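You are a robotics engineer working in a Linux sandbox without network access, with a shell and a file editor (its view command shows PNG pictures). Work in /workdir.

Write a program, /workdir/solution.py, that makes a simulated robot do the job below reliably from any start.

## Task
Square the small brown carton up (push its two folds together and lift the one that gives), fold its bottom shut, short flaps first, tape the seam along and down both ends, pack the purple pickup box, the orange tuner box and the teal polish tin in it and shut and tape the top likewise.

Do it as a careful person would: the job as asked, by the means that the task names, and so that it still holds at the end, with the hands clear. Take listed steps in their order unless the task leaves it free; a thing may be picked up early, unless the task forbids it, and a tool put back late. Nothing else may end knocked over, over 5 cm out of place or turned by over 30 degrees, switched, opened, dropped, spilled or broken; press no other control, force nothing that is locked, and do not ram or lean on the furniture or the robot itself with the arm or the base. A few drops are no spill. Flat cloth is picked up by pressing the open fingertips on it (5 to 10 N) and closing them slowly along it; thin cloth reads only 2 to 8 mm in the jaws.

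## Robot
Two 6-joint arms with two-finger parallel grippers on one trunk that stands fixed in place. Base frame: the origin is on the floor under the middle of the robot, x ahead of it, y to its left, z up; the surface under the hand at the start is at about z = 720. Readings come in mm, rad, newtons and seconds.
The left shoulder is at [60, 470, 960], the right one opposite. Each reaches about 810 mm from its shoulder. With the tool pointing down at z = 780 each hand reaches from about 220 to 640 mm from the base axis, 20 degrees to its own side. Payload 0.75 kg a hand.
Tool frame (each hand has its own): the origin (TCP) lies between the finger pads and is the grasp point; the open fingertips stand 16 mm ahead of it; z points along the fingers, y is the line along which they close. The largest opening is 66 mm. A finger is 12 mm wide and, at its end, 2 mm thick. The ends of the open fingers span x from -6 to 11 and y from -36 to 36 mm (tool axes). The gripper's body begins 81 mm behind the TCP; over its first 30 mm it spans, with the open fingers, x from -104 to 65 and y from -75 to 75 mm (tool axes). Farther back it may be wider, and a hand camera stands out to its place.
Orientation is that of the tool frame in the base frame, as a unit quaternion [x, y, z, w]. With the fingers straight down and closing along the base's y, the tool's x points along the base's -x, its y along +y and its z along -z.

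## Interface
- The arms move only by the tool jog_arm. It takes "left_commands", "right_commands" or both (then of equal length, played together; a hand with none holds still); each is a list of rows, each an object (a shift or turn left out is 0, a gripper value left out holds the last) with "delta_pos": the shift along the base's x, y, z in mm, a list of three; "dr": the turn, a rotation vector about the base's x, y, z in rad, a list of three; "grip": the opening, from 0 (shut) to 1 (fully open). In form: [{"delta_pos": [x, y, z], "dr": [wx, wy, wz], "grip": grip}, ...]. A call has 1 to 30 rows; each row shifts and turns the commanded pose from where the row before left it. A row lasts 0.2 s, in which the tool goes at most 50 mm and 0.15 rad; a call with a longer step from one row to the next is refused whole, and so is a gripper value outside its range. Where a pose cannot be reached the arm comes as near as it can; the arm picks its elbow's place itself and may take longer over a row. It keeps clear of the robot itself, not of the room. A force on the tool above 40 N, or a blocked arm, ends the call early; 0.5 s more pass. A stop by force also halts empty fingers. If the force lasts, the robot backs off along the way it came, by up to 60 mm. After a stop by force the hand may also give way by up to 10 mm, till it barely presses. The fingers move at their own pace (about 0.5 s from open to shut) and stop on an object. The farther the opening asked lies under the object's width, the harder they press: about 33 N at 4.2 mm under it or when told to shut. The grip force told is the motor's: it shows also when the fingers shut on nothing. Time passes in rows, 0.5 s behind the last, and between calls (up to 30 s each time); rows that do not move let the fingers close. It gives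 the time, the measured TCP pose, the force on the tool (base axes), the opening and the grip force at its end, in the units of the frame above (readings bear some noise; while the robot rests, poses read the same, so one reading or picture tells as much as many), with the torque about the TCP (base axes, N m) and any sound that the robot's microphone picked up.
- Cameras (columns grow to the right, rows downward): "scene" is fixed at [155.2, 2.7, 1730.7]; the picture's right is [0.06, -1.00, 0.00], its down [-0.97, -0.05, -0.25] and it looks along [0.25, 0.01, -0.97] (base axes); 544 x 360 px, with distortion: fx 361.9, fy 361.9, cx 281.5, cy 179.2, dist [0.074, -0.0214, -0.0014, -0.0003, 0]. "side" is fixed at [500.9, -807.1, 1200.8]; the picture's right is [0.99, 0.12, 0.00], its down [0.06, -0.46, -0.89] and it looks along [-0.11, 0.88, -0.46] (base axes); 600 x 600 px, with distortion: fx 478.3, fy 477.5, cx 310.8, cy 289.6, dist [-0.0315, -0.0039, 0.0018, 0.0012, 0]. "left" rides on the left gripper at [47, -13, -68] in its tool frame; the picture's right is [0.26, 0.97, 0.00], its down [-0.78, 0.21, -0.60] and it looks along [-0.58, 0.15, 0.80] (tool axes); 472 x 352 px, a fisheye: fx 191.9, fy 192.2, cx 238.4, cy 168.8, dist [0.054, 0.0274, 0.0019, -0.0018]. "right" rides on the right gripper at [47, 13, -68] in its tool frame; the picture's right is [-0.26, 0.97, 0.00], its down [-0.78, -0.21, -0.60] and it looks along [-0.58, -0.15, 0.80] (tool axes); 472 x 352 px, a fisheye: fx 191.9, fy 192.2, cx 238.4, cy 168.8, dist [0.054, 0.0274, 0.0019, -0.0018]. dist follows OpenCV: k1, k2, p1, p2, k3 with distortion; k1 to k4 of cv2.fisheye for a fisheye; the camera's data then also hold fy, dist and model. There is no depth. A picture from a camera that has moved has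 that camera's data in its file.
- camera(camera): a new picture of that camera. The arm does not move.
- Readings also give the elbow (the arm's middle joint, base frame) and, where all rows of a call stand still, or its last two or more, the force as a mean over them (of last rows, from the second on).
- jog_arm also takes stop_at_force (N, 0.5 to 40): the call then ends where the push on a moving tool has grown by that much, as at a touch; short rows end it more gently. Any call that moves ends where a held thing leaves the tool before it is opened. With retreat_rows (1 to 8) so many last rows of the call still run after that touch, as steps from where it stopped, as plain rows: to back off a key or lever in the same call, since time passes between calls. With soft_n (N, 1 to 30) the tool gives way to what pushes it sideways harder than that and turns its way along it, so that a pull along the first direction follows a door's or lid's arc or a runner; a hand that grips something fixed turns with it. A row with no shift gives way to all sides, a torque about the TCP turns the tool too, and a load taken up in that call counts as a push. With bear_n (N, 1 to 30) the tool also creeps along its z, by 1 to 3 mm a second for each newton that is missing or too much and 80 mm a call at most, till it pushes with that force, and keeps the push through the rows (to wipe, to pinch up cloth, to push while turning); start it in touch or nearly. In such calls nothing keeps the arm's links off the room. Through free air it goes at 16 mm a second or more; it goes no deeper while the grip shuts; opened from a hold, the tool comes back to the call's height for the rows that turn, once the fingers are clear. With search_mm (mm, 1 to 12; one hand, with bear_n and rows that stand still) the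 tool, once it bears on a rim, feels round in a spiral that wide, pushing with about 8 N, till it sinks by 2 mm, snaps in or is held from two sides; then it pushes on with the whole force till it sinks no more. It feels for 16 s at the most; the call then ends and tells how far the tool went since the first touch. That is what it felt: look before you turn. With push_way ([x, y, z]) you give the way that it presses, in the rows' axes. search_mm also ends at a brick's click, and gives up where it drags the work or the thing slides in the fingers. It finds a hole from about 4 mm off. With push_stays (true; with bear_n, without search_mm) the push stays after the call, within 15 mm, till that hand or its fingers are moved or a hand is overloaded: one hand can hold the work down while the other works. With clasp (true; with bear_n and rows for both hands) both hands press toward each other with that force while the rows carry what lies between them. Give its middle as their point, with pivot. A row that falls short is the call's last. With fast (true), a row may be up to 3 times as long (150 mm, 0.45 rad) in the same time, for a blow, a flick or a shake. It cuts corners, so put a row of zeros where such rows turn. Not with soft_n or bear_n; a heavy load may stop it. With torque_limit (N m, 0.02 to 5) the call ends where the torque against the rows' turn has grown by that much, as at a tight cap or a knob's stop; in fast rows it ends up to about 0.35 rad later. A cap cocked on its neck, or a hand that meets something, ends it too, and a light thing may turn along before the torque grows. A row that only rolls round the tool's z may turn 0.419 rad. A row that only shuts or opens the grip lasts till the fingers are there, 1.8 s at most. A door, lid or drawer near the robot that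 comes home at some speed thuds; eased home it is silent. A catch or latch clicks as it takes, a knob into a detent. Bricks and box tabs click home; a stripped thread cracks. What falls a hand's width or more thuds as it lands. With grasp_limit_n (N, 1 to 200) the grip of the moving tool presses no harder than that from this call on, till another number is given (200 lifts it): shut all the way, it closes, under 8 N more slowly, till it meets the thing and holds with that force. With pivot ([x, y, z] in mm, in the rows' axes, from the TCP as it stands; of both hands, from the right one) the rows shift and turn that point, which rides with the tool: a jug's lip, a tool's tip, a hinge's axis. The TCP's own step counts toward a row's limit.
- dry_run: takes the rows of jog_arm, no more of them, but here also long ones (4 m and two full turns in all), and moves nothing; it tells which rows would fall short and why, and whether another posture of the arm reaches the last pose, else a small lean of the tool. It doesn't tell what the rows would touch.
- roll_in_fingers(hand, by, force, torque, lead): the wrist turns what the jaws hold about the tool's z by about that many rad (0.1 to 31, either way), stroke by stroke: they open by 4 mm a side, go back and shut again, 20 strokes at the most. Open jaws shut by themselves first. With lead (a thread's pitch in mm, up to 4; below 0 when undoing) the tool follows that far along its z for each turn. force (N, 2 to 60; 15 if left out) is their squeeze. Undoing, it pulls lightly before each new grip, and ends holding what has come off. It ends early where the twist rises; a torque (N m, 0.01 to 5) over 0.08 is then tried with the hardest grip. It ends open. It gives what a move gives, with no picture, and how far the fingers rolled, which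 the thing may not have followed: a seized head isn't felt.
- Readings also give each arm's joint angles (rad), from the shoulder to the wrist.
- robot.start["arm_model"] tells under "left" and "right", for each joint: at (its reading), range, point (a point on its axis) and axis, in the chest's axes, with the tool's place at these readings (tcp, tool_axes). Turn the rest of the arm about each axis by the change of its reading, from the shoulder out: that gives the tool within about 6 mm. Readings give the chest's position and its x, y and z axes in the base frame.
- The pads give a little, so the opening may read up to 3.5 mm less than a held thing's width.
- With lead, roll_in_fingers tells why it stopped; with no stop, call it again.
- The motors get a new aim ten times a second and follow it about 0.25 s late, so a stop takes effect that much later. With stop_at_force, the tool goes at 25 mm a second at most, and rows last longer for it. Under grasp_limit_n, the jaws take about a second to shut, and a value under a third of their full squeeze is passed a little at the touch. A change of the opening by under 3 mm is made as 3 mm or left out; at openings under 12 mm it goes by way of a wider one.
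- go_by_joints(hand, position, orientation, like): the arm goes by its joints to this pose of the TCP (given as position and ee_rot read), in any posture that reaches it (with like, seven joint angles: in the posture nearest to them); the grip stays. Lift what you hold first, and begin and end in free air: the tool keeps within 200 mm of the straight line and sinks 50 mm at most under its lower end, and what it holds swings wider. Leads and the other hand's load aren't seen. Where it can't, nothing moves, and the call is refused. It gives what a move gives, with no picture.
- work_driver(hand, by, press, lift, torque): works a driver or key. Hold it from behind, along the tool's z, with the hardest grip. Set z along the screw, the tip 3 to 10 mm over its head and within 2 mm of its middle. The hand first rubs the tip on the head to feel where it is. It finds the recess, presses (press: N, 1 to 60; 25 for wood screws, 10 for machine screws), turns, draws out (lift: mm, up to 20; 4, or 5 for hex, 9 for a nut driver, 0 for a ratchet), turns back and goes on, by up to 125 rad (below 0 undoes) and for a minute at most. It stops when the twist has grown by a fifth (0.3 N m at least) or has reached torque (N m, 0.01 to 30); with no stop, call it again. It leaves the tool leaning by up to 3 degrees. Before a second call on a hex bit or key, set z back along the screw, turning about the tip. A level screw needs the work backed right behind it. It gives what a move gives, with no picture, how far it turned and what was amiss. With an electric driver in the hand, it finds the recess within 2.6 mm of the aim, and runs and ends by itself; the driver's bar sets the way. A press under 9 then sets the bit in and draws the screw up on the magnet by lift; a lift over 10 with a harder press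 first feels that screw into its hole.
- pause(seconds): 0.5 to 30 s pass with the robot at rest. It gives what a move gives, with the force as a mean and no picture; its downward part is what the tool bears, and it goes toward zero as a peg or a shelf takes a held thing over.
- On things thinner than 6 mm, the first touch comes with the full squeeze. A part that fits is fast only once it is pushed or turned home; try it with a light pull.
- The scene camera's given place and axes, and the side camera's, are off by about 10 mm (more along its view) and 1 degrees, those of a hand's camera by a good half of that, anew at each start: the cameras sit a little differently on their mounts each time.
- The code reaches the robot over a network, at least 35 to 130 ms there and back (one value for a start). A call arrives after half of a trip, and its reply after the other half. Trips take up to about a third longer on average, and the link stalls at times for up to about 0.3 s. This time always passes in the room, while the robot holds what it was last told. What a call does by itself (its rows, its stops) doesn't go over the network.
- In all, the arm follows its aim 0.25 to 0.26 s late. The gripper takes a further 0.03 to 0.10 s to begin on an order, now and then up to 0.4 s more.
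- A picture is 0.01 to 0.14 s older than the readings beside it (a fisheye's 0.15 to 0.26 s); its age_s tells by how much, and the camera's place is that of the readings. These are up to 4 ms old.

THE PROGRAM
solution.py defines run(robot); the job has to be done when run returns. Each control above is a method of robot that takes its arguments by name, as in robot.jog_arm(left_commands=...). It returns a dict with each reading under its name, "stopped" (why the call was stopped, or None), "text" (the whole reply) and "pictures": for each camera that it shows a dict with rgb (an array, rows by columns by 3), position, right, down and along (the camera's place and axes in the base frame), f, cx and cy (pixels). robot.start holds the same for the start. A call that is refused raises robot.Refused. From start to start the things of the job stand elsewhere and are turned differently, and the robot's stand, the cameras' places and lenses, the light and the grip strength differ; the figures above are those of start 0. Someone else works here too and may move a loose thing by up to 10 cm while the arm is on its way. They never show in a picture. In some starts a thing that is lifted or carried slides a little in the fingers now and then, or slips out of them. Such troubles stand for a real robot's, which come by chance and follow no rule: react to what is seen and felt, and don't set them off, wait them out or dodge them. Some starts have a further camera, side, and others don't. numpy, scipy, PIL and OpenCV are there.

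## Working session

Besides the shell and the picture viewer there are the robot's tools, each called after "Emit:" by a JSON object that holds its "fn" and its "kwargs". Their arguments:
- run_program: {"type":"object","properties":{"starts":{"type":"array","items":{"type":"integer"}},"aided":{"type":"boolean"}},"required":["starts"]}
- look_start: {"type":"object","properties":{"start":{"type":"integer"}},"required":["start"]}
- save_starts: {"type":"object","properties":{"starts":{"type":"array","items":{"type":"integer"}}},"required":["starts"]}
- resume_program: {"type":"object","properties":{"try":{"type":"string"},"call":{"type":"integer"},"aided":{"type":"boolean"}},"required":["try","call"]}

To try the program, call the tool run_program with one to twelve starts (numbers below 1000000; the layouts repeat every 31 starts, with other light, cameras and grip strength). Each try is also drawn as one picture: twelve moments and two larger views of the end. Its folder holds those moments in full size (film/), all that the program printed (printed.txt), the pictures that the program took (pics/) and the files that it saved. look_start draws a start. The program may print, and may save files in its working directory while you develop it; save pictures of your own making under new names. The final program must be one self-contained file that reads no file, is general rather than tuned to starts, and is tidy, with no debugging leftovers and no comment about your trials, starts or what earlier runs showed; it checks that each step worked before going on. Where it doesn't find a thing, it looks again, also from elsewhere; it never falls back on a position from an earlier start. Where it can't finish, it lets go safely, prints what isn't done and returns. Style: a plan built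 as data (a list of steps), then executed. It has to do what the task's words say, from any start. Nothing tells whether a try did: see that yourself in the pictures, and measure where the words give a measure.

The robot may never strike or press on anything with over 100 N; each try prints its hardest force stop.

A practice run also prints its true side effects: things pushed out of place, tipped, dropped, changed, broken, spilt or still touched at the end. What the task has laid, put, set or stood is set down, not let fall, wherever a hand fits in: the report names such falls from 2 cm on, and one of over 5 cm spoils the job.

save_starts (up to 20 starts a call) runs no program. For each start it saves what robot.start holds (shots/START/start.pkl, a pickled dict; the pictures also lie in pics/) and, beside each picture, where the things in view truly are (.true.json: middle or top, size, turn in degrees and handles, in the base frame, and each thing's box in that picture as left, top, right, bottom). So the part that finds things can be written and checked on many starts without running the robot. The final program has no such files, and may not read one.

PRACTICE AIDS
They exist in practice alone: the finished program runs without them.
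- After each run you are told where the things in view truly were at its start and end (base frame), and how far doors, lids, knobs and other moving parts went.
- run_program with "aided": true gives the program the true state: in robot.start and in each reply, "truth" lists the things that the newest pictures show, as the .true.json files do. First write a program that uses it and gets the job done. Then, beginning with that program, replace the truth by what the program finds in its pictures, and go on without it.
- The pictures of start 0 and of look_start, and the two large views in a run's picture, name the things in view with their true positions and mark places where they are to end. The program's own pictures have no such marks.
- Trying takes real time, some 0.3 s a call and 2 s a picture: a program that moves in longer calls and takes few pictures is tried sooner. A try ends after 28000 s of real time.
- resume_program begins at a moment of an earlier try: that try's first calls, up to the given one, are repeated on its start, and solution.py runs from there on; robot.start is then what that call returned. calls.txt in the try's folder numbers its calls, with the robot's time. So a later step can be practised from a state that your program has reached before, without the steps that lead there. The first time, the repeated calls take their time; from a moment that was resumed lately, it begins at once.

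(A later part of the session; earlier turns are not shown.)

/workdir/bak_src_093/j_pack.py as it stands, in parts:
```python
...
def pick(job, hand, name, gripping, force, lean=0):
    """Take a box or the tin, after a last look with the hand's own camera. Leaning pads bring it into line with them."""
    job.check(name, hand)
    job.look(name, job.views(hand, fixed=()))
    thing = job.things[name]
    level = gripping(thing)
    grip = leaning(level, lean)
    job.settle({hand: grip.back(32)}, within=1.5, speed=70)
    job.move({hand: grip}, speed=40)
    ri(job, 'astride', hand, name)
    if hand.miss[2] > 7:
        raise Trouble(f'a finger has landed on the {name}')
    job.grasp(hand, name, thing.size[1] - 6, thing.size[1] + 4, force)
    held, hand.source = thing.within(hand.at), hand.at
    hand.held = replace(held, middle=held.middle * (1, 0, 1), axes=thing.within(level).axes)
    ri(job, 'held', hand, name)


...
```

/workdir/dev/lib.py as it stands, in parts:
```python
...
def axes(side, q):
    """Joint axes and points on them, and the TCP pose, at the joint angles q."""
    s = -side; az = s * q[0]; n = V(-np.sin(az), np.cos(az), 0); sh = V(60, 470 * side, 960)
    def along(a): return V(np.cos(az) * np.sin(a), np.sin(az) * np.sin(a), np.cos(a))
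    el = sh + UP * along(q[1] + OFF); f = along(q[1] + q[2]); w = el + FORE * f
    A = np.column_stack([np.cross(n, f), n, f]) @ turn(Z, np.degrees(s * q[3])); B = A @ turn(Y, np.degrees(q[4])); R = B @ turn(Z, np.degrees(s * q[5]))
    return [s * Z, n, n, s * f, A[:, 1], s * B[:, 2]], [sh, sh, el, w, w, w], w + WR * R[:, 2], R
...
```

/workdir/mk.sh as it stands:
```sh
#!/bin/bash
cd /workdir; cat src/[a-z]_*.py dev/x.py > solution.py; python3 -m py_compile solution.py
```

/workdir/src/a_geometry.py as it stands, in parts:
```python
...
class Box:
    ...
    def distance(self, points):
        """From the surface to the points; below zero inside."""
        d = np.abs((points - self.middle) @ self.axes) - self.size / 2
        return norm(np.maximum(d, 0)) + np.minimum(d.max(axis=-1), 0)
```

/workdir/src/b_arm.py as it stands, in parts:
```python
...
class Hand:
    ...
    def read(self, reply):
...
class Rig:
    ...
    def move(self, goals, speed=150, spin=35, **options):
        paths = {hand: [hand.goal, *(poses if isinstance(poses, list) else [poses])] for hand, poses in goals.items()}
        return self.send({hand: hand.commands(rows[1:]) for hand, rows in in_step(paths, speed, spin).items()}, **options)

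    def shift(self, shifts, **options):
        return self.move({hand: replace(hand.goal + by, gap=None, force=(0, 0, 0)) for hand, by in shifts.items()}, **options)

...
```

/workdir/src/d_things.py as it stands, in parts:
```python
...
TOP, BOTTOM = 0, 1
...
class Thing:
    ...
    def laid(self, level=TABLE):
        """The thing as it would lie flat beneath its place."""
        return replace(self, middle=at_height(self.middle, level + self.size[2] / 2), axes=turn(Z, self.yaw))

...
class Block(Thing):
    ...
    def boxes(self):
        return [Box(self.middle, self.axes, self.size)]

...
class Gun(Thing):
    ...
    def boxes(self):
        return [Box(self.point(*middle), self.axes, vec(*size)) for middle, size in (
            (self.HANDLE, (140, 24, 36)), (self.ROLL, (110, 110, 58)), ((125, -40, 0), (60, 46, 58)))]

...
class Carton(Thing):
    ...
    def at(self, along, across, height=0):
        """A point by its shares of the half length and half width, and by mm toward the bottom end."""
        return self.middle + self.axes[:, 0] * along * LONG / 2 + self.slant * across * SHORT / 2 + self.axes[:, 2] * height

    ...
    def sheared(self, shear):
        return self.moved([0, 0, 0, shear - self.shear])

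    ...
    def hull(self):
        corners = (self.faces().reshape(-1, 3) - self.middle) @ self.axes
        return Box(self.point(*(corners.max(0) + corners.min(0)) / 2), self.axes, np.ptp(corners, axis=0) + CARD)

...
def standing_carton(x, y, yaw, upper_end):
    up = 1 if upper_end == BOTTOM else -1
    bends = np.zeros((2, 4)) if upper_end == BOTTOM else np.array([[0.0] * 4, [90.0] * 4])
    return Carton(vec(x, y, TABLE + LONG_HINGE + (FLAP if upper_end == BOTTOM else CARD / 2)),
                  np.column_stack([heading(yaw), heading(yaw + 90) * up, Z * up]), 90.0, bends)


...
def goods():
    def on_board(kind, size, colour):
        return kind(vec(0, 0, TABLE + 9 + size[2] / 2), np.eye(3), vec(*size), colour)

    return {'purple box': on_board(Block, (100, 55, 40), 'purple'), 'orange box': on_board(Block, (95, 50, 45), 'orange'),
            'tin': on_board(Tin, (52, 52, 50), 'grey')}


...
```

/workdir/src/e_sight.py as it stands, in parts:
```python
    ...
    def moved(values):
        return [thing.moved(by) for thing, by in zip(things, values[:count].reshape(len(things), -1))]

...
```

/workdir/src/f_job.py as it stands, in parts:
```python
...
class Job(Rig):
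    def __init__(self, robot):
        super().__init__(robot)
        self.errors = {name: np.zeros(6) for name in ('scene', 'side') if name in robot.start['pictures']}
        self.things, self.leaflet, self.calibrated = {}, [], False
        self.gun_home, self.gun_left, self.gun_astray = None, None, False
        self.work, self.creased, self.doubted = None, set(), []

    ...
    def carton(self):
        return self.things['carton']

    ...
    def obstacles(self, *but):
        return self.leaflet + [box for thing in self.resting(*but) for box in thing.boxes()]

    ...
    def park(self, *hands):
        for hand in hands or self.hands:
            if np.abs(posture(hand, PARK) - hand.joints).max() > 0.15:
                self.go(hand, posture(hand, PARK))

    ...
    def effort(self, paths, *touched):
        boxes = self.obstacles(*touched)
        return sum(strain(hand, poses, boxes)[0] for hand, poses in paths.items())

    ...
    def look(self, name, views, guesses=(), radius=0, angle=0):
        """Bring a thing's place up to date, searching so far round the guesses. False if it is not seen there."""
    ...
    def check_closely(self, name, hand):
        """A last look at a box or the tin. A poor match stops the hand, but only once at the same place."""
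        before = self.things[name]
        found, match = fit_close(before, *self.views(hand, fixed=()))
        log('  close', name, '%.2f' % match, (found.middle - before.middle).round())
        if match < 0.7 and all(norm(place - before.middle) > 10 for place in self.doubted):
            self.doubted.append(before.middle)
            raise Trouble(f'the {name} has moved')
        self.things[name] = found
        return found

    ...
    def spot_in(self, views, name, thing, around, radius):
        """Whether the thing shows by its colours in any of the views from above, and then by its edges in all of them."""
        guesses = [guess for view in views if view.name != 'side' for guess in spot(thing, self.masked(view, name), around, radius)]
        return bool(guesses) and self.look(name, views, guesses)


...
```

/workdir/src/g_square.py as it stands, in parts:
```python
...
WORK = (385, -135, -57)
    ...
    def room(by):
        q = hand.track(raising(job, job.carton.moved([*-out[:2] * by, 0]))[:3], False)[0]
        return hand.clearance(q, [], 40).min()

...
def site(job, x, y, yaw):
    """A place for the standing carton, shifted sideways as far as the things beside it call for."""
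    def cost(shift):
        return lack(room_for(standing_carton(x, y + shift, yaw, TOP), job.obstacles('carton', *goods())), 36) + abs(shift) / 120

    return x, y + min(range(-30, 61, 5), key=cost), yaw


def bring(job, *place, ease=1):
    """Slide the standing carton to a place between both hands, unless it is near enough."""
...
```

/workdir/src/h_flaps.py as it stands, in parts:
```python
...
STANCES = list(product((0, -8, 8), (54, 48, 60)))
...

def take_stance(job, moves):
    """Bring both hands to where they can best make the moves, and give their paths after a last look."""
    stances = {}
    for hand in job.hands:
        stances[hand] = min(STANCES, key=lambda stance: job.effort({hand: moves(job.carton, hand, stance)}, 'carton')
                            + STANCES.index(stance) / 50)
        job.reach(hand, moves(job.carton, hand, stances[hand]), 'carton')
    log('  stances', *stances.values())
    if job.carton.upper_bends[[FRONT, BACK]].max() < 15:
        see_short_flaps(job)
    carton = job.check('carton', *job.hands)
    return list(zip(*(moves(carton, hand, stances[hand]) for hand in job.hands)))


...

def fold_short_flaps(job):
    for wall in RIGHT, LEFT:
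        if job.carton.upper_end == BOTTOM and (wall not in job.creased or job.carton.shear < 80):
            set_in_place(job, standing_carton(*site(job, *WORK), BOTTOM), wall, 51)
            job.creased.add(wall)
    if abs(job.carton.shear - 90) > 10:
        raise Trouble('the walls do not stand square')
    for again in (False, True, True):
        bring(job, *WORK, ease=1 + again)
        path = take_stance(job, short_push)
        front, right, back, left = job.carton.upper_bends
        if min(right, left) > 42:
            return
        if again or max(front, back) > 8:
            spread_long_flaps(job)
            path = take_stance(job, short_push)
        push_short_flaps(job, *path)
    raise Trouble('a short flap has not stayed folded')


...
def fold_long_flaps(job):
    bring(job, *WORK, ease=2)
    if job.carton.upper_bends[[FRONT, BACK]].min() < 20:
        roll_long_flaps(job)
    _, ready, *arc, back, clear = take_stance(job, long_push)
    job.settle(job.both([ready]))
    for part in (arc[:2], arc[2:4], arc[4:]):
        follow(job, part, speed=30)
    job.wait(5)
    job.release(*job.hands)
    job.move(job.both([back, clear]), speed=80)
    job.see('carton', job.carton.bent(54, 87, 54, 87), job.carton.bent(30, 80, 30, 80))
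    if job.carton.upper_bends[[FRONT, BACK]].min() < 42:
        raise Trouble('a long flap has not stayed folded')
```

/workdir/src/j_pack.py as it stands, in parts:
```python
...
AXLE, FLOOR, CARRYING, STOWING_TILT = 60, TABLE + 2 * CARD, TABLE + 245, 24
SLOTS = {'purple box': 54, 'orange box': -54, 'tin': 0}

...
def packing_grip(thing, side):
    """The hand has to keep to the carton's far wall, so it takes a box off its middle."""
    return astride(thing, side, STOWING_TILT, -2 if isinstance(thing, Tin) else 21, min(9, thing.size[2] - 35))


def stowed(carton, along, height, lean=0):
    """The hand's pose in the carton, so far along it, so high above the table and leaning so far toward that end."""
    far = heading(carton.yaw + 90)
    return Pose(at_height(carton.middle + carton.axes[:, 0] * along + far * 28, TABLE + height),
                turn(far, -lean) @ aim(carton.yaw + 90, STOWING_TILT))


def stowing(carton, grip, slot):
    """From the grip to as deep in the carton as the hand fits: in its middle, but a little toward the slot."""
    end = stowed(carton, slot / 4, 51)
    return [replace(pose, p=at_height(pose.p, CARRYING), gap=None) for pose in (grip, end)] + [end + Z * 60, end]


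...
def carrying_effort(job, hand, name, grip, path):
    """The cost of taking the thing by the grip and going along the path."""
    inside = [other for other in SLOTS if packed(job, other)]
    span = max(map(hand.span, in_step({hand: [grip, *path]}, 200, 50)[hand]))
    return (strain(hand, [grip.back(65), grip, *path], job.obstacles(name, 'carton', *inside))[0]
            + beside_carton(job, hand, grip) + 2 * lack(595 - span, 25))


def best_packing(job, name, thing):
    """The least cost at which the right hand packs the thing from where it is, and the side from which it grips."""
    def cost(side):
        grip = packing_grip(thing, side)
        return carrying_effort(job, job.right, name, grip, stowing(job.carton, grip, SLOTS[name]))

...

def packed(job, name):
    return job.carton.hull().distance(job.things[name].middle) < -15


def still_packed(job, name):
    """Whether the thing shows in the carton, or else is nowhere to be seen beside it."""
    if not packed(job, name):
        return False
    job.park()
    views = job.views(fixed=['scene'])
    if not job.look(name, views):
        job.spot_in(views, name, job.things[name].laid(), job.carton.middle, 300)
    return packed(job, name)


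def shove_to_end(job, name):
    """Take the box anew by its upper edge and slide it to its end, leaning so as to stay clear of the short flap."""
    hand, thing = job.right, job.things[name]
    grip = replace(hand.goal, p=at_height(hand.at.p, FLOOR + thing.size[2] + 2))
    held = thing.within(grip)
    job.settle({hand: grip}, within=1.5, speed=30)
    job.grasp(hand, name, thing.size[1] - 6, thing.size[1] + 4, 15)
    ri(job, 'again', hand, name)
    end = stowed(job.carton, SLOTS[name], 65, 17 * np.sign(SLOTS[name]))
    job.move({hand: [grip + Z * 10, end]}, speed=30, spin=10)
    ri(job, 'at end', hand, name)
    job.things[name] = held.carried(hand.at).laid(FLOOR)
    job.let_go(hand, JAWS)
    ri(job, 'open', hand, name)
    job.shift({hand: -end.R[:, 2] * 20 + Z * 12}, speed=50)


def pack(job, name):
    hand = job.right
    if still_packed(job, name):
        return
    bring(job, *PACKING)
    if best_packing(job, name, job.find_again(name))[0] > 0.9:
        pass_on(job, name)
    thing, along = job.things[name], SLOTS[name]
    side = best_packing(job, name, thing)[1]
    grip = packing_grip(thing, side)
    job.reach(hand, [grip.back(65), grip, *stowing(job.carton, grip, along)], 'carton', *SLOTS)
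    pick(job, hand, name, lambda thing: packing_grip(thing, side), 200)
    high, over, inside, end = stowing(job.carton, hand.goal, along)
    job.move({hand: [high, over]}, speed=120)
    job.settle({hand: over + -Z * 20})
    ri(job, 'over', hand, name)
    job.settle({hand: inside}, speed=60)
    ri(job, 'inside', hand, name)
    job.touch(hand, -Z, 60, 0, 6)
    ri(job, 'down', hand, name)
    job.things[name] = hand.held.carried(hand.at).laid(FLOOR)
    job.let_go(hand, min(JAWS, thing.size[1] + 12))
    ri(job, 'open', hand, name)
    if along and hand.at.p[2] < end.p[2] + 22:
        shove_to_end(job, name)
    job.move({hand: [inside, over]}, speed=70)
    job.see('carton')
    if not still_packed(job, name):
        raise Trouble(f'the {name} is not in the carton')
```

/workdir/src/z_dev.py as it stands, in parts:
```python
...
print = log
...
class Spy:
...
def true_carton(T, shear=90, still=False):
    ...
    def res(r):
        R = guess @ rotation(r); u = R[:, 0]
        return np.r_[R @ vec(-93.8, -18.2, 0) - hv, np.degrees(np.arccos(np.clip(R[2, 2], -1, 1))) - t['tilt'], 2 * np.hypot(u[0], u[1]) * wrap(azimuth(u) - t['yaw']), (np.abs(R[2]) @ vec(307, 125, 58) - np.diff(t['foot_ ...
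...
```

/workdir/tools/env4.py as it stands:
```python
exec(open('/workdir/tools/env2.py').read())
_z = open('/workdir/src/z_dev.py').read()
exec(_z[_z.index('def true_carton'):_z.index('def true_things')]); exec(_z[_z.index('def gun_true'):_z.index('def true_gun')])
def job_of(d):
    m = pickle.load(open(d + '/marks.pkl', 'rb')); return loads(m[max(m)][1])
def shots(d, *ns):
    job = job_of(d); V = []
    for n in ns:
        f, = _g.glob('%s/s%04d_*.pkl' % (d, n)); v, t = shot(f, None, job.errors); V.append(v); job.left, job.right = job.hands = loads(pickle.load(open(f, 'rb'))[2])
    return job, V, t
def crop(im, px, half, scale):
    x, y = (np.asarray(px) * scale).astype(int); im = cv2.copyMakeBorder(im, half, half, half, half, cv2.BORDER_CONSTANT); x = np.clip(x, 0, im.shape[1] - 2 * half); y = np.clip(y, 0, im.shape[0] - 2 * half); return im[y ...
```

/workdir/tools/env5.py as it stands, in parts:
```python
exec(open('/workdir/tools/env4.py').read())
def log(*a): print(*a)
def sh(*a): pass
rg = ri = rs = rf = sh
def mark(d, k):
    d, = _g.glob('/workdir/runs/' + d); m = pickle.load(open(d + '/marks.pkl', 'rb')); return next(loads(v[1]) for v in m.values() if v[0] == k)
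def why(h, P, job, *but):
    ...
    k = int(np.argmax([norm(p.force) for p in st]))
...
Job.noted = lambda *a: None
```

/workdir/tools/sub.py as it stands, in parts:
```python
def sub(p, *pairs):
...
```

```bash
cd /workdir && cat > /tmp/e2.py <<'EOF'
exec(open('/workdir/tools/sub.py').read())
sub('f_job.py',("match < 0.7 and","match < 0.85 and"),
 ("self.work, self.creased, self.doubted = None, set(), []","self.work, self.creased, self.doubted, self.packed = None, set(), [], {}"))
sub('h_flaps.py',('''def take_stance(job, moves):
    """Bring both hands to where they can best make the moves, and give their paths after a last look."""
    stances = {}
    for hand in job.hands:
        stances[hand] = min(STANCES, key=lambda stance: job.effort({hand: moves(job.carton, hand, stance)}, 'carton')
                            + STANCES.index(stance) / 50)
        job.reach''','''def best_stance(job, carton, hand, moves):
    """The least cost at which the hand makes the moves, and the stance for it."""
    return min((job.effort({hand: moves(carton, hand, stance)}, 'carton') + k / 50, stance) for k, stance in enumerate(STANCES))


def folding_site(job):
    """The place for folding, drawn back toward the robot where the right hand would else be short of room."""
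    def cost(back):
        farthest = standing_carton(*site(job, x - back + 12, y, yaw - back / 5 + 4), TOP)
        return best_stance(job, farthest, job.right, forking)[0] + back / 15

    x, y, yaw = WORK
    back = min((0, 12, 24), key=cost)
    return x - back, y, yaw - back / 5


def take_stance(job, moves):
    """Bring both hands to where they can best make the moves, and give their paths after a last look."""
    stances = {hand: best_stance(job, job.carton, hand, moves)[1] for hand in job.hands}
    for hand in job.hands:
        job.reach'''),
 ('''def fold_short_flaps(job):
    for wall''','''def fold_short_flaps(job):
    place = folding_site(job)
    for wall'''),
 ("standing_carton(*site(job, *WORK), BOTTOM), wall, 51)","standing_carton(*site(job, *place), BOTTOM), wall, 51)"),
 ("bring(job, *WORK, ease=1 + again)","bring(job, *place, ease=1 + again)"),
 ("    bring(job, *WORK, ease=2)\n","""    roomy = max(best_stance(job, job.carton, hand, forking)[0] for hand in job.hands) < 1.6
    bring(job, *folding_site(job), ease=1 + roomy)
"""))
sub('j_pack.py',
('''def stowing(carton, grip, slot):
    """From the grip to as deep in the carton as the hand fits: in its middle, but a little toward the slot."""
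    end = stowed(carton, slot / 4, 51)
''','''def stowing(job, name, grip):
    """From the grip to as deep in the carton as the hand fits: a box a little toward its end, the tin between the boxes."""
    between = np.clip(sum(job.packed.values()) / 2 - 1, -15, 15)
    end = stowed(job.carton, ENDS[name] / 4 if name in ENDS else between, 51)
'''),
("SLOTS = {'purple box': 54, 'orange box': -54, 'tin': 0}","ENDS = {'purple box': 54, 'orange box': -54}"),
("    inside = [other for other in SLOTS if packed(job, other)]\n",""),
("job.obstacles(name, 'carton', *inside))[0]","job.obstacles(name, 'carton'))[0]"),
("stowing(job.carton, grip, SLOTS[name]))","stowing(job, name, grip))"),
('''def packed(job, name):
    return job.carton.hull().distance(job.things[name].middle) < -15


def still_packed(job, name):
    """Whether the thing shows in the carton, or else is nowhere to be seen beside it."""
    if not packed(job, name):
        return False
    job.park()
    views = job.views(fixed=['scene'])
    if not job.look(name, views):
        job.spot_in(views, name, job.things[name].laid(), job.carton.middle, 300)
    return packed(job, name)
''','''def lies_inside(job, name):
    """Whether the thing shows in the carton, or else is nowhere to be seen beside it. If so, note where it is packed."""
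    def inside():
        return job.carton.hull().distance(job.things[name].middle) < -15

    if inside():
        job.park()
        views = job.views(fixed=['scene'])
        if not job.look(name, views):
            job.spot_in(views, name, job.things[name].laid(), job.carton.middle, 300)
    if inside():
        job.packed[name] = (job.things.pop(name).middle - job.carton.middle) @ job.carton.axes[:, 0]
    return name in job.packed
'''),
("thing.size[1] + 4, 15)","thing.size[1] + 4)"),
('''    end = stowed(job.carton, SLOTS[name], 65, 17 * np.sign(SLOTS[name]))
    job.move({hand: [grip + Z * 10, end]}, speed=30, spin=10)
''','''    end = stowed(job.carton, ENDS[name], 65, 17 * np.sign(ENDS[name]))
    try:
        job.move({hand: [grip + Z * 10, end]}, speed=30, spin=10)
    except Trouble as trouble:
        print(f'sliding the {name} to its end: {trouble}')
'''),
("job.shift({hand: -end.R[:, 2] * 20 + Z * 12}, speed=50)","job.shift({hand: -hand.at.R[:, 2] * 20 + Z * 12}, speed=50)"),
("    if still_packed(job, name):\n        return\n","    if lies_inside(job, name):\n        return\n"),
("    thing, along = job.things[name], SLOTS[name]\n","    thing = job.things[name]\n"),
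("*stowing(job.carton, grip, along)], 'carton', *SLOTS)","*stowing(job, name, grip)], 'carton', *goods())"),
("stowing(job.carton, hand.goal, along)","stowing(job, name, hand.goal)"),
("    if along and hand.at","    if name in ENDS and hand.at"),
("    if not still_packed(job, name):","    if not lies_inside(job, name):"))
EOF
python3 /tmp/e2.py; ./mk.sh; python3 tools/undef.py | grep -v "unused local\|SPY"; grep -n "SLOTS\|packed(" src/*.py; sed -n 1,167p src/g_square.py
```

```text
never used: ['RETRY', 'os', 'run']
members never used: ['persistent_id', 'persistent_load']


# ---------------------------------------------------------------------------------------------------------------------
# Squaring the carton up and standing it on end
# ---------------------------------------------------------------------------------------------------------------------
WORK = (385, -135, -57)
PUSH, DIP = 18, 48
SHEARS = (80, 92, 68, 55, 30, 2)
OPENING = [(8, PUSH), (14, PUSH), (20, 15), (30, 10), (38, 7), *((angle, 5) for angle in range(45, 121, 5)), (125, 6), (131, 7)]


def squeezing(fold, way, angle, widest, push):
    """Both hands at the folds of the lying carton, which stands open by the angle and has been open by the widest."""
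    share, rise = np.interp(widest, (40, 100), (0, 1)), 0.75 * max(0, angle - 90)
    hinge = at_height(fold, TABLE) + way * (LONG + 45 * share)
    hang = Z * np.interp(angle, (45, 70), (0, 10))
    near = hinge + hang / 2 - LONG * (way * cosd(rise) - Z * sind(rise))
    far = hinge + hang + Z * 2 + SHORT * (way * cosd(angle - rise) + Z * sind(angle - rise))
    force = unit(far - near) * push
    backstop = aim(azimuth(way), np.interp(widest, (40, 75, 125), (18, 40, 44)))
    lifter = aim(azimuth(-way), np.interp(angle, (45, 90, 125), (24, 56, 66)))
    return (Pose.touching(near - way * 12 + Z * min(4, 20 * share), backstop, TIP_LOW, 40,
                          force * 0.75 - Z * 14 * (widest <= 40 and push > 0)),
            Pose.touching(far, lifter, TIP_HIGH, 40, -force))


def opening_paths(job, carton):
    way = carton.axes[:, 0]
    fold = carton.at(-1, -1) - way * 9
    first = squeezing(fold, way, carton.shear, carton.shear, 0)
    stages = [squeezing(fold, way, angle, angle, push) for angle, push in ((2, PUSH), (40, 7), (75, 5), (100, 5), (131, 7))]
    return job.both([(first[0] + Z * 60, first[1] + (way * 18 + Z * 60)), *stages, squeezing(fold, way, 60, 131, 0)])


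def raising(job, carton):
    """The right hand's way to a pinch on the lying carton's short bottom flap, and on with it till it stands."""
    out, goal = carton.axes[:, 2], standing_carton(*job.work, BOTTOM).moved([0, 0, 180])
    x, z = out * sind(DIP) - carton.slant * cosd(DIP), -out * cosd(DIP) - carton.slant * sind(DIP)
    pinch = Pose(carton.hinge(RIGHT, BOTTOM)[0] + out * (FLAP - 22) - carton.slant * 12, np.column_stack([x, np.cross(z, x), z]), 40)
    whole = turn_between(carton.axes, goal.axes)
    stages = [replace(carton, middle=carton.middle + Z * 60)] + [
        replace(carton, middle=at_height(carton.middle + (goal.middle - carton.middle) * share, TABLE + 185),
                axes=rotation(whole * share) @ carton.axes) for share in np.linspace(0, 1, 7)[1:]]
    return [pinch + (Z * 40 - z * 66), pinch.back(60), pinch] + [carton.holding(pinch, stage) for stage in [*stages, goal]]


def opening_effort(job, carton):
    tube = carton.moved([*carton.axes[:2, 0] * 36, 0]).sheared(82)
    return (job.effort(opening_paths(job, carton), 'carton') + job.effort({job.right: raising(job, tube)}, 'carton') / 2
            + lack(room_for(carton, job.obstacles('carton')), 25) + lack(room_for(tube, [PLATE, *job.obstacles('carton')]), 25))


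def dragging(job, carton, goal):
    """The cost and the poses of pressing on the flat carton and sliding it to the goal. A turn takes both hands."""
    def paths(bearing):
        off_axis = bearing - whole / 2 - carton.yaw
        reach = 1 / max(abs(cosd(off_axis)) / 155, abs(sind(off_axis)) / 102)
        spokes = {job.left: (0, reach, 12), job.right: (180, 100, 10)} if abs(whole) > 1 else {job.right: (94, 0, 0)}
        poses = {hand: [] for hand in spokes}
        for share, (hand, (offset, radius, tilt)) in product(np.linspace(0, 1, 5), spokes.items()):
            spoke = bearing + offset + whole * (share - 0.5)
            point = at_height(carton.middle + (goal.middle - carton.middle) * share + heading(spoke) * radius, TABLE + 9)
            poses[hand].append(Pose.touching(point, aim(spoke + 180, tilt), TIP_LOW, JAWS, -Z * (8 if radius else 13)))
        poses = {hand: [replace(path[0] + Z * 50, force=(0, 0, 0)), *path] for hand, path in poses.items()}
        return job.effort(poses, 'carton') + abs(bearing - 116) / 200, poses

    whole = wrap(goal.yaw - carton.yaw)
    return min(map(paths, (116, 102, 88)), key=lambda option: option[0])


def drag(job, goal):
    _, paths = dragging(job, job.carton, goal)
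    for hand, path in paths.items():
        job.reach(hand, path, 'carton')
    job.check('carton')
    job.settle({hand: path[0] + -Z * 36 for hand, path in paths.items()})
    for hand, path in paths.items():
        job.feel(hand, path[1])
    job.settle({hand: path[1:] for hand, path in paths.items()}, within=4, speed=45, spin=14)
    sh(job, 'slid to %s %d' % (goal.middle.round(), goal.yaw), *paths)
    job.release(*paths)
    job.shift({hand: Z * 50 for hand in paths})
    job.see('carton', goal)


def with_gun_aside(job, best_place):
    """The least cost of a piece of work and its place, after sliding the gun aside if it is in the way."""
    roomier, aside, best = copy(job), job.gun_home.moved([0, -95, 0]), best_place(job)
    roomier.things = {**job.things, 'gun': aside}
    if best[0] > 1 and best_place(roomier)[0] < best[0] - 0.6:
        slide_gun(job, aside)
        return best_place(job)
    return best


def lay_out(job):
    """Slide the flat carton to where both hands have room to square it up."""
    def placed(place, yaw):
        return job.carton.placed(vec(*place[:2], 0), yaw)

    def turning_effort(place):
        room = min(room_for(placed(place, yaw + needed * share), job.obstacles('carton')) for share in np.linspace(0, 1, 7))
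        return dragging(job, placed(place, yaw), placed(place, yaw + stroke))[0] + lack(room, 20) + norm(place - here) / 400

    def best_place(job):
        return minimise(lambda values: opening_effort(job, placed(values, values[2])),
                        range(385, 480, 30), range(-240, -90, 35), range(-100, -50, 15))

    if not job.carton.flat:
        return
    least, best = with_gun_aside(job, best_place)
    log('  best', best, round(least, 2), 'now', round(opening_effort(job, job.carton), 2))
    for slack in np.linspace(0.15, 1, 14):
        here, yaw, needed = job.carton.middle[:2], job.carton.yaw, wrap(best[2] - job.carton.yaw)
        stroke = np.clip(needed, -45, 45)
        if not job.carton.flat or opening_effort(job, job.carton) < least + slack:
            return
        cost, place = descend(lambda place: opening_effort(job, placed(place, yaw)), best[:2], (16, 16))
        if cost < least + slack - 0.05 or abs(needed) < 3:
            if norm(here - place) < 8:
                return
            drag(job, placed(place, yaw))
        elif needed == stroke and dragging(job, job.carton, placed(best, best[2]))[0] < 0.6:
            drag(job, placed(best, best[2]))
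        else:
            cost, hub = minimise(turning_effort, range(300, 440, 40), range(-220, -80, 40))
            drag(job, placed(hub, yaw + stroke * (norm(here - hub) < 16 or turning_effort(here) < cost + 0.3)))
    raise Trouble('the flat carton does not slide as it should')


def square_up(job):
    """Push the two folds together, lift the right one and bend the walls so far over that they stay open."""
    left, right = job.hands
    job.work = site(job, *WORK)
    if job.carton.shear > 62:
        return
    lay_out(job)
    for hand, path in opening_paths(job, job.carton).items():
        job.reach(hand, path, 'carton')
    carton = job.check('carton', left, right)
    way, start = carton.axes[:, 0], 2 if carton.flat else carton.shear
    fold = carton.at(-1, -1) - way * 9
    backstop, lifter = squeezing(fold, way, start, min(start, 40), 0)
    job.settle({left: backstop + Z * 11, right: lifter + (way * 18 + Z * 9)})
    job.feel(left, backstop)
    if carton.flat:
        job.feel(right, lifter + (way * 18 - Z * 1.6))
        job.move({right: lifter + way * 18}, speed=15)
        sh(job, 'down %s %s' % (left.bias, right.bias), left, right)
        for push in (0.1, 4, 11, PUSH, PUSH):
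            job.move(job.both([squeezing(fold, way, 2, 2, push)]), speed=20)
            off = right.at.p - right.goal.p
            sh(job, 'ramp', left, right)
            if left.at.p[2] > left.goal.p[2] + 5 or norm(left.at.p - left.goal.p) > 20:
                raise Trouble('the left fingers have slipped over the fold')
            right.learn(way * (off @ way))
            right.sag = right.sag - Z * np.clip(off[2] / 2, -2, 2)
    stages = [(start, 0)] * (not carton.flat) + [stage for stage in OPENING if stage[0] >= start]
    for part in (stages[:2], stages[2:5], stages[5:]):
        job.move(job.both([squeezing(fold, way, angle, angle, push) for angle, push in part]), speed=40)
        rs(job, 'th%d' % part[-1][0])
        if right.miss @ way < -24:
            raise Trouble('the right fingers have slipped over the fold')
    job.wait(9)
    job.move(job.both([squeezing(fold, way, angle, 131, max(0, angle - 70) / 18) for angle in range(125, 59, -5)]), speed=50)
    job.shift({left: Z * 6 - way * 10, right: way * 50})
    job.shift({left: Z * 150 - way * 30, right: Z * 60})
```

```bash
cd /workdir && for d in runs/09[234]_start*; do grep -A2 "th131" $d/log.txt | grep -m1 look | awk '{printf "%s %s %s %s %s %s %s; ", $4,$7,$8,$9,$10,$NF,""}'; done; echo; for d in runs/09[234]_start*; do grep -A3 "== 2 " $d/log.txt | grep -m1 look | awk '{printf "%s %s %s %s %s; ", $4,$7,$8,$9,$10}'; done; echo; sed -n 150,250p src/d_things.py
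```

```text
m0.43 [0 10 -1] th-10 th92 ; m0.63 [0 -4 0] th0 th92 ; m0.66 [0 1 0] th-2 th88 ; m0.64 [-1 0 0] th-1 th87 ; m0.60 [1 1 0] th-1 th88 ; m0.61 [0 -1 0] th-1 th87 ; m0.64 [-1 -1 0] th-1 th92 ; m0.37 [-2 8 1] th-9 th92 ; m0.63 [0 1 -1] th-2 th87 ; m0.64 [0 1 0] th-1 th89 ; m0.61 [0 -3 0] th-1 th92 ; m0.59 [0 -4 0] th-1 th88 ; m0.64 [0 1 0] th-2 th88 ; m0.67 [0 0 0] th-1 th92 ; m0.63 [-1 -2 0] th0 th88 ; m0.68 [0 1 0] th-1 th89 ; m0.62 [1 -1 0] th0 th88 ; m0.51 [-1 6 0] th-6 th87 ; m0.71 [0 2 -1] th-1 th90 ; m0.64 [-1 -1 0] th-1 th91 ; m0.55 [-1 -1 -1] th0 th92 ; m0.59 [0 -2 0] th0 th88 ; m0.61 [0 -1 0] th-1 th88 ; m0.58 [1 -3 0] th0 th90 ; m0.71 [-2 1 0] th-1 th89 ; m0.52 [-3 7 0] th-8 th87 ; m0.70 [-1 0 0] th-1 th88 ; m0.65 [0 0 0] th0 th88 ; m0.65 [-1 1 0] th-1 th91 ; m0.72 [1 -3 -1] th0 th89 ; m0.66 [0 -1 0] th0 th92 ; m0.66 [0 1 1] th-1 th90 ; m0.66 [-1 1 1] th0 th91 ; m0.64 [0 0 0] th0 th87 ; m0.73 [-1 0 -1] th0 th87 ; m0.66 [0 0 0] th-1 th92 ; 
m0.37 [0 9 0] th-10; m0.62 [0 -3 0] th0; m0.55 [0 0 0] th-2; m0.62 [-1 0 0] th-1; m0.58 [1 1 0] th-1; m0.58 [0 -1 0] th0; m0.49 [-1 -1 0] th-1; m0.54 [0 -2 0] th0; m0.60 [0 0 0] th-1; m0.60 [0 0 0] th0; m0.61 [0 -1 0] th0; m0.58 [0 -4 0] th-1; m0.51 [0 1 0] th-2; m0.68 [0 0 0] th-1; m0.60 [0 -2 0] th0; m0.63 [0 1 0] th0; m0.58 [1 -1 0] th0; m0.41 [-2 6 0] th-7; m0.66 [0 2 -1] th-1; m0.51 [-1 -1 0] th0; m0.55 [-1 -1 0] th0; m0.57 [0 -1 0] th0; m0.59 [0 -1 0] th-1; m0.60 [1 -2 0] th0; m0.69 [-1 1 0] th-1; m0.39 [-3 7 0] th-8; m0.56 [-1 0 0] th0; m0.64 [0 0 0] th0; m0.63 [-1 1 0] th0; m0.69 [1 -3 -1] th0; m0.59 [0 -1 0] th0; m0.66 [0 1 1] th-1; m0.62 [-1 0 1] th0; m0.62 [1 0 0] th0; m0.70 [-1 0 -1] th0; m0.63 [0 0 0] th0; 
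    bends: np.ndarray
    tape: bool = False

    @property
    def slant(self):
        return self.axes @ vec(cosd(self.shear), sind(self.shear), 0)

    @property
    def upper_end(self):
        return BOTTOM if self.axes[2, 2] > 0 else TOP

    @property
    def upper_bends(self):
        return self.bends[self.upper_end]

    @property
    def lying(self):
        return self.axes[2, 1] > 0.7

    @property
    def flat(self):
        return self.shear < 10

    @property
    def spread(self):
        return Thing.spread + (() if self.flat else (6,) if self.lying else (5, 8, 8, 8, 8))

    def moved(self, by):
        """Five further values change the shear and the bends of the upper flaps. A lying front wall stays put."""
        carton = super().moved(by)
        if len(by) > 3:
            fold, carton.shear, carton.bends = carton.at(-1, -1), self.shear + by[3], self.bends.copy()
            carton.bends[self.upper_end, :len(by) - 4] += by[4:]
            if self.lying:
                carton.middle = carton.middle + fold - carton.at(-1, -1)
        return carton

    def at(self, along, across, height=0):
        """A point by its shares of the half length and half width, and by mm toward the bottom end."""
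        return self.middle + self.axes[:, 0] * along * LONG / 2 + self.slant * across * SHORT / 2 + self.axes[:, 2] * height

    def faces(self):
        """The four walls, then the flaps of the top and the bottom; the first side of a flap is its hinge."""
        corners, down = [self.at(*c) for c in ((-1, -1), (1, -1), (1, 1), (-1, 1))], self.axes[:, 2]
        walls, flaps = [], {-1: [], 1: []}
        for k in range(4):
            along = unit(corners[(k + 1) % 4] - corners[k])
            out = np.cross(along, down)
            a, b = corners[k] + (out - along) * CARD / 2, corners[(k + 1) % 4] + (out + along) * CARD / 2
            half = down * (SHORT_HINGE if k % 2 else LONG_HINGE)
            walls.append([a - half, b - half, b + half, a + half])
            for end, bend in zip((-1, 1), self.bends[:, k]):
                leaf = FLAP * (down * end * cosd(bend) - out * sind(bend))
                c, d = a + along * 4 + half * end, b - along * 4 + half * end
                flaps[end].append([c, d, d + leaf, c + leaf])
        return np.array(walls + flaps[-1] + flaps[1])

    def hinge(self, wall, end=None):
        """The middle of a flap's hinge, at the upper end unless another is named, and the way out through its wall."""
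        faces = self.faces()
        a, b, _, c = faces[wall]
        return faces[4 + 4 * (self.upper_end if end is None else end) + wall, :2].mean(0), unit(np.cross(b - a, c - a))

    def sheared(self, shear):
        return self.moved([0, 0, 0, shear - self.shear])

    def bent(self, *bends):
        return replace(self.moved([0, 0, 0, 0, *(bends - self.upper_bends)]), tape=False)

    def sealed(self):
        return replace(self.bent(90, 90, 90, 90), tape=True)

    def rivals(self, views):
        """Folded long flaps may be taped down or may have sprung up, which looks much alike from above."""
        folded = not self.lying and self.upper_bends[[FRONT, BACK]].max() > 42
        return [self, self.sealed(), self.bent(52, 87, 52, 87)] if folded else [self]

    def hull(self):
        corners = (self.faces().reshape(-1, 3) - self.middle) @ self.axes
        return Box(self.point(*(corners.max(0) + corners.min(0)) / 2), self.axes, np.ptp(corners, axis=0) + CARD)

    def boxes(self):
        return [Box(f.mean(0), np.column_stack([unit(f[1] - f[0]), unit(f[3] - f[0]), unit(np.cross(f[1] - f[0], f[3] - f[0]))]),
                    vec(norm(f[1] - f[0]), norm(f[3] - f[0]), 2 * CARD)) for f in self.faces()]

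    def paint(self):
        return [('card', slab(0, 0, LONG + SHORT, 2 * (LONG_HINGE + FLAP)))]

    def outline(self, eye):
        faces = self.faces()
        edges = np.stack([faces, np.roll(faces, -1, 1)], 2)
        creased, loose = self.bends.ravel() > 15, np.repeat(self.bends[:, [FRONT, BACK]].min(1) < 82, 4)
        tape = [[self.at(end, side * TAPE / SHORT) + Z * (LONG_HINGE + CARD / 2) for end in (-1, 1)] for side in (-1, 1)]
        return Outline(np.concatenate([edges[:4, 1], edges[4:, 1:][loose].reshape(-1, 2, 3), edges[4:, 0][creased],
                                       np.array(tape)[:2 * self.tape]]), faces)


def flat_carton():
    return Carton(vec(0, 0, TABLE + 6), np.column_stack([X, Z, -Y]), 2.0, np.zeros((2, 4)))
```

```bash
cd /workdir && cat > tools/t_tube.py <<'EOF'
exec(open('/workdir/tools/env5.py').read())
import sys
for d in sorted(_g.glob('/workdir/runs/09[234]_start*'))[int(sys.argv[1])::2]:
    L = open(d + '/log.txt').read().split('\n'); i = next(k for k, l in enumerate(L) if 'th131' in l)
    n = int(next(l for l in L[i:] if 'look' in l).split()[0]); m0 = float(next(l for l in L[i:] if 'look' in l).split()[3][1:])
    if m0 > 0.6: continue
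    job = mark(d.split('/')[-1], 2); ns = [k for k in (n - 1, n) if _g.glob('%s/s%04d_s*.pkl' % (d, k))]
    _, V, T = shots(d, *ns); t = true_carton(T); t.middle = t.middle + job.shift0
    n0 = int([l for l in L[:i] if 'look carton' in l][-1].split()[0]); _, _, T0 = shots(d, n0); c0 = true_carton(T0, 2); c0.middle = c0.middle + job.shift0
    tube = c0.moved([*c0.axes[:2, 0] * 36, 0]).sheared(80); out = []
    for S in ((80, 92, 68, 55, 30, 2), (86, 80, 92, 74, 68, 55, 30, 2)):
        job.things['carton'] = tube; res = []
        Job.noted = lambda s, name, f, r: res.append(r)
        job.look('carton', V, [tube.sheared(s) for s in S], 39, 15); f = job.carton
        out.append('m%.2f s%d err%s th%.0f' % (res[0].match, res[0].score, (f.middle - t.middle).round(), f.shear - t.shear))
    print(d[-12:], len(V), 'th%d' % t.shear, *out, sep=' | ', flush=True)
EOF
(OMP_NUM_THREADS=1 python3 tools/t_tube.py 0 & OMP_NUM_THREADS=1 python3 tools/t_tube.py 1; wait)
```

```text
/092_start67 | 2 | th91 | m0.61 s146 err[-0.  1.  1.] th-1 | m0.62 s149 err[-0.  1.  1.] th-1
092_start100 | 2 | th91 | m0.73 s207 err[-0. -1.  0.] th-1 | m0.73 s210 err[-0. -1.  0.] th-1
/092_start99 | 2 | th87 | m0.68 s148 err[-1. -1.  0.] th-1 | m0.67 s147 err[-1. -1.  0.] th-1
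092_start114 | 2 | th88 | m0.71 s155 err[1. 2. 0.] th-1 | m0.71 s153 err[1. 2. 0.] th-1
093_start116 | 1 | th87 | m0.51 s46 err[-1.  6. -0.] th-6 | m0.58 s59 err[0. 0. 1.] th-1
/093_start93 | 2 | th91 | m0.64 s164 err[-1.  0.  1.] th-1 | m0.65 s165 err[-1.  0.  1.] th-1
/093_start94 | 2 | th87 | m0.69 s154 err[-0.  0.  0.] th-1 | m0.69 s154 err[-0.  0.  0.] th-1
/093_start96 | 2 | th90 | m0.64 s152 err[-0.  0.  1.] th-0 | m0.65 s152 err[-0.  0.  1.] th-0
094_start116 | 1 | th87 | m0.52 s43 err[-3.  7. -0.] th-7 | m0.60 s63 err[0. 0. 1.] th-1
```

```bash
cd /workdir && sed -i 's/^SHEARS = .*/SHEARS = (86, 80, 92, 74, 68, 55, 30, 2)/' src/g_square.py && grep -n "SHEARS" src/*.py && ./mk.sh && cat > /tmp/t1.py <<'EOF'
exec(open('/workdir/tools/env5.py').read())
import time
for d in ('094_start110', '094_start150', '094_start116'):
    job = mark(d, 3); t = time.time(); print(folding_site(job), time.time() - t)
    job = mark(d, 10); job.packed = {'purple box': 50, 'orange box': -65}
    print(best_packing(job, 'tin', job.things['tin']), stowing(job, 'tin', packing_grip(job.things['tin'], 0))[-1].p)
EOF
OMP_NUM_THREADS=1 python3 /tmp/t1.py
```

```text
src/g_square.py:8:SHEARS = (86, 80, 92, 74, 68, 55, 30, 2)
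src/g_square.py:169:    if job.see('carton', *map(tube.sheared, SHEARS)).shear <= 62:
src/y_plan.py:53:    shapes = [carton.sheared(shear) for shear in SHEARS] if carton.lying else [
(361, -135, -61.8) 0.3799872398376465
(np.float64(180.84156600570066), 60) [ 432.1 -165.3  771. ]
(385, -135, -57.0) 0.4131004810333252
(np.float64(7.666544619007438), 60) [ 425.4 -176.7  771. ]
(385, -135, -57.0) 0.37393641471862793
(np.float64(117.54423621304989), 60) [ 432.3 -189.8  771. ]
```

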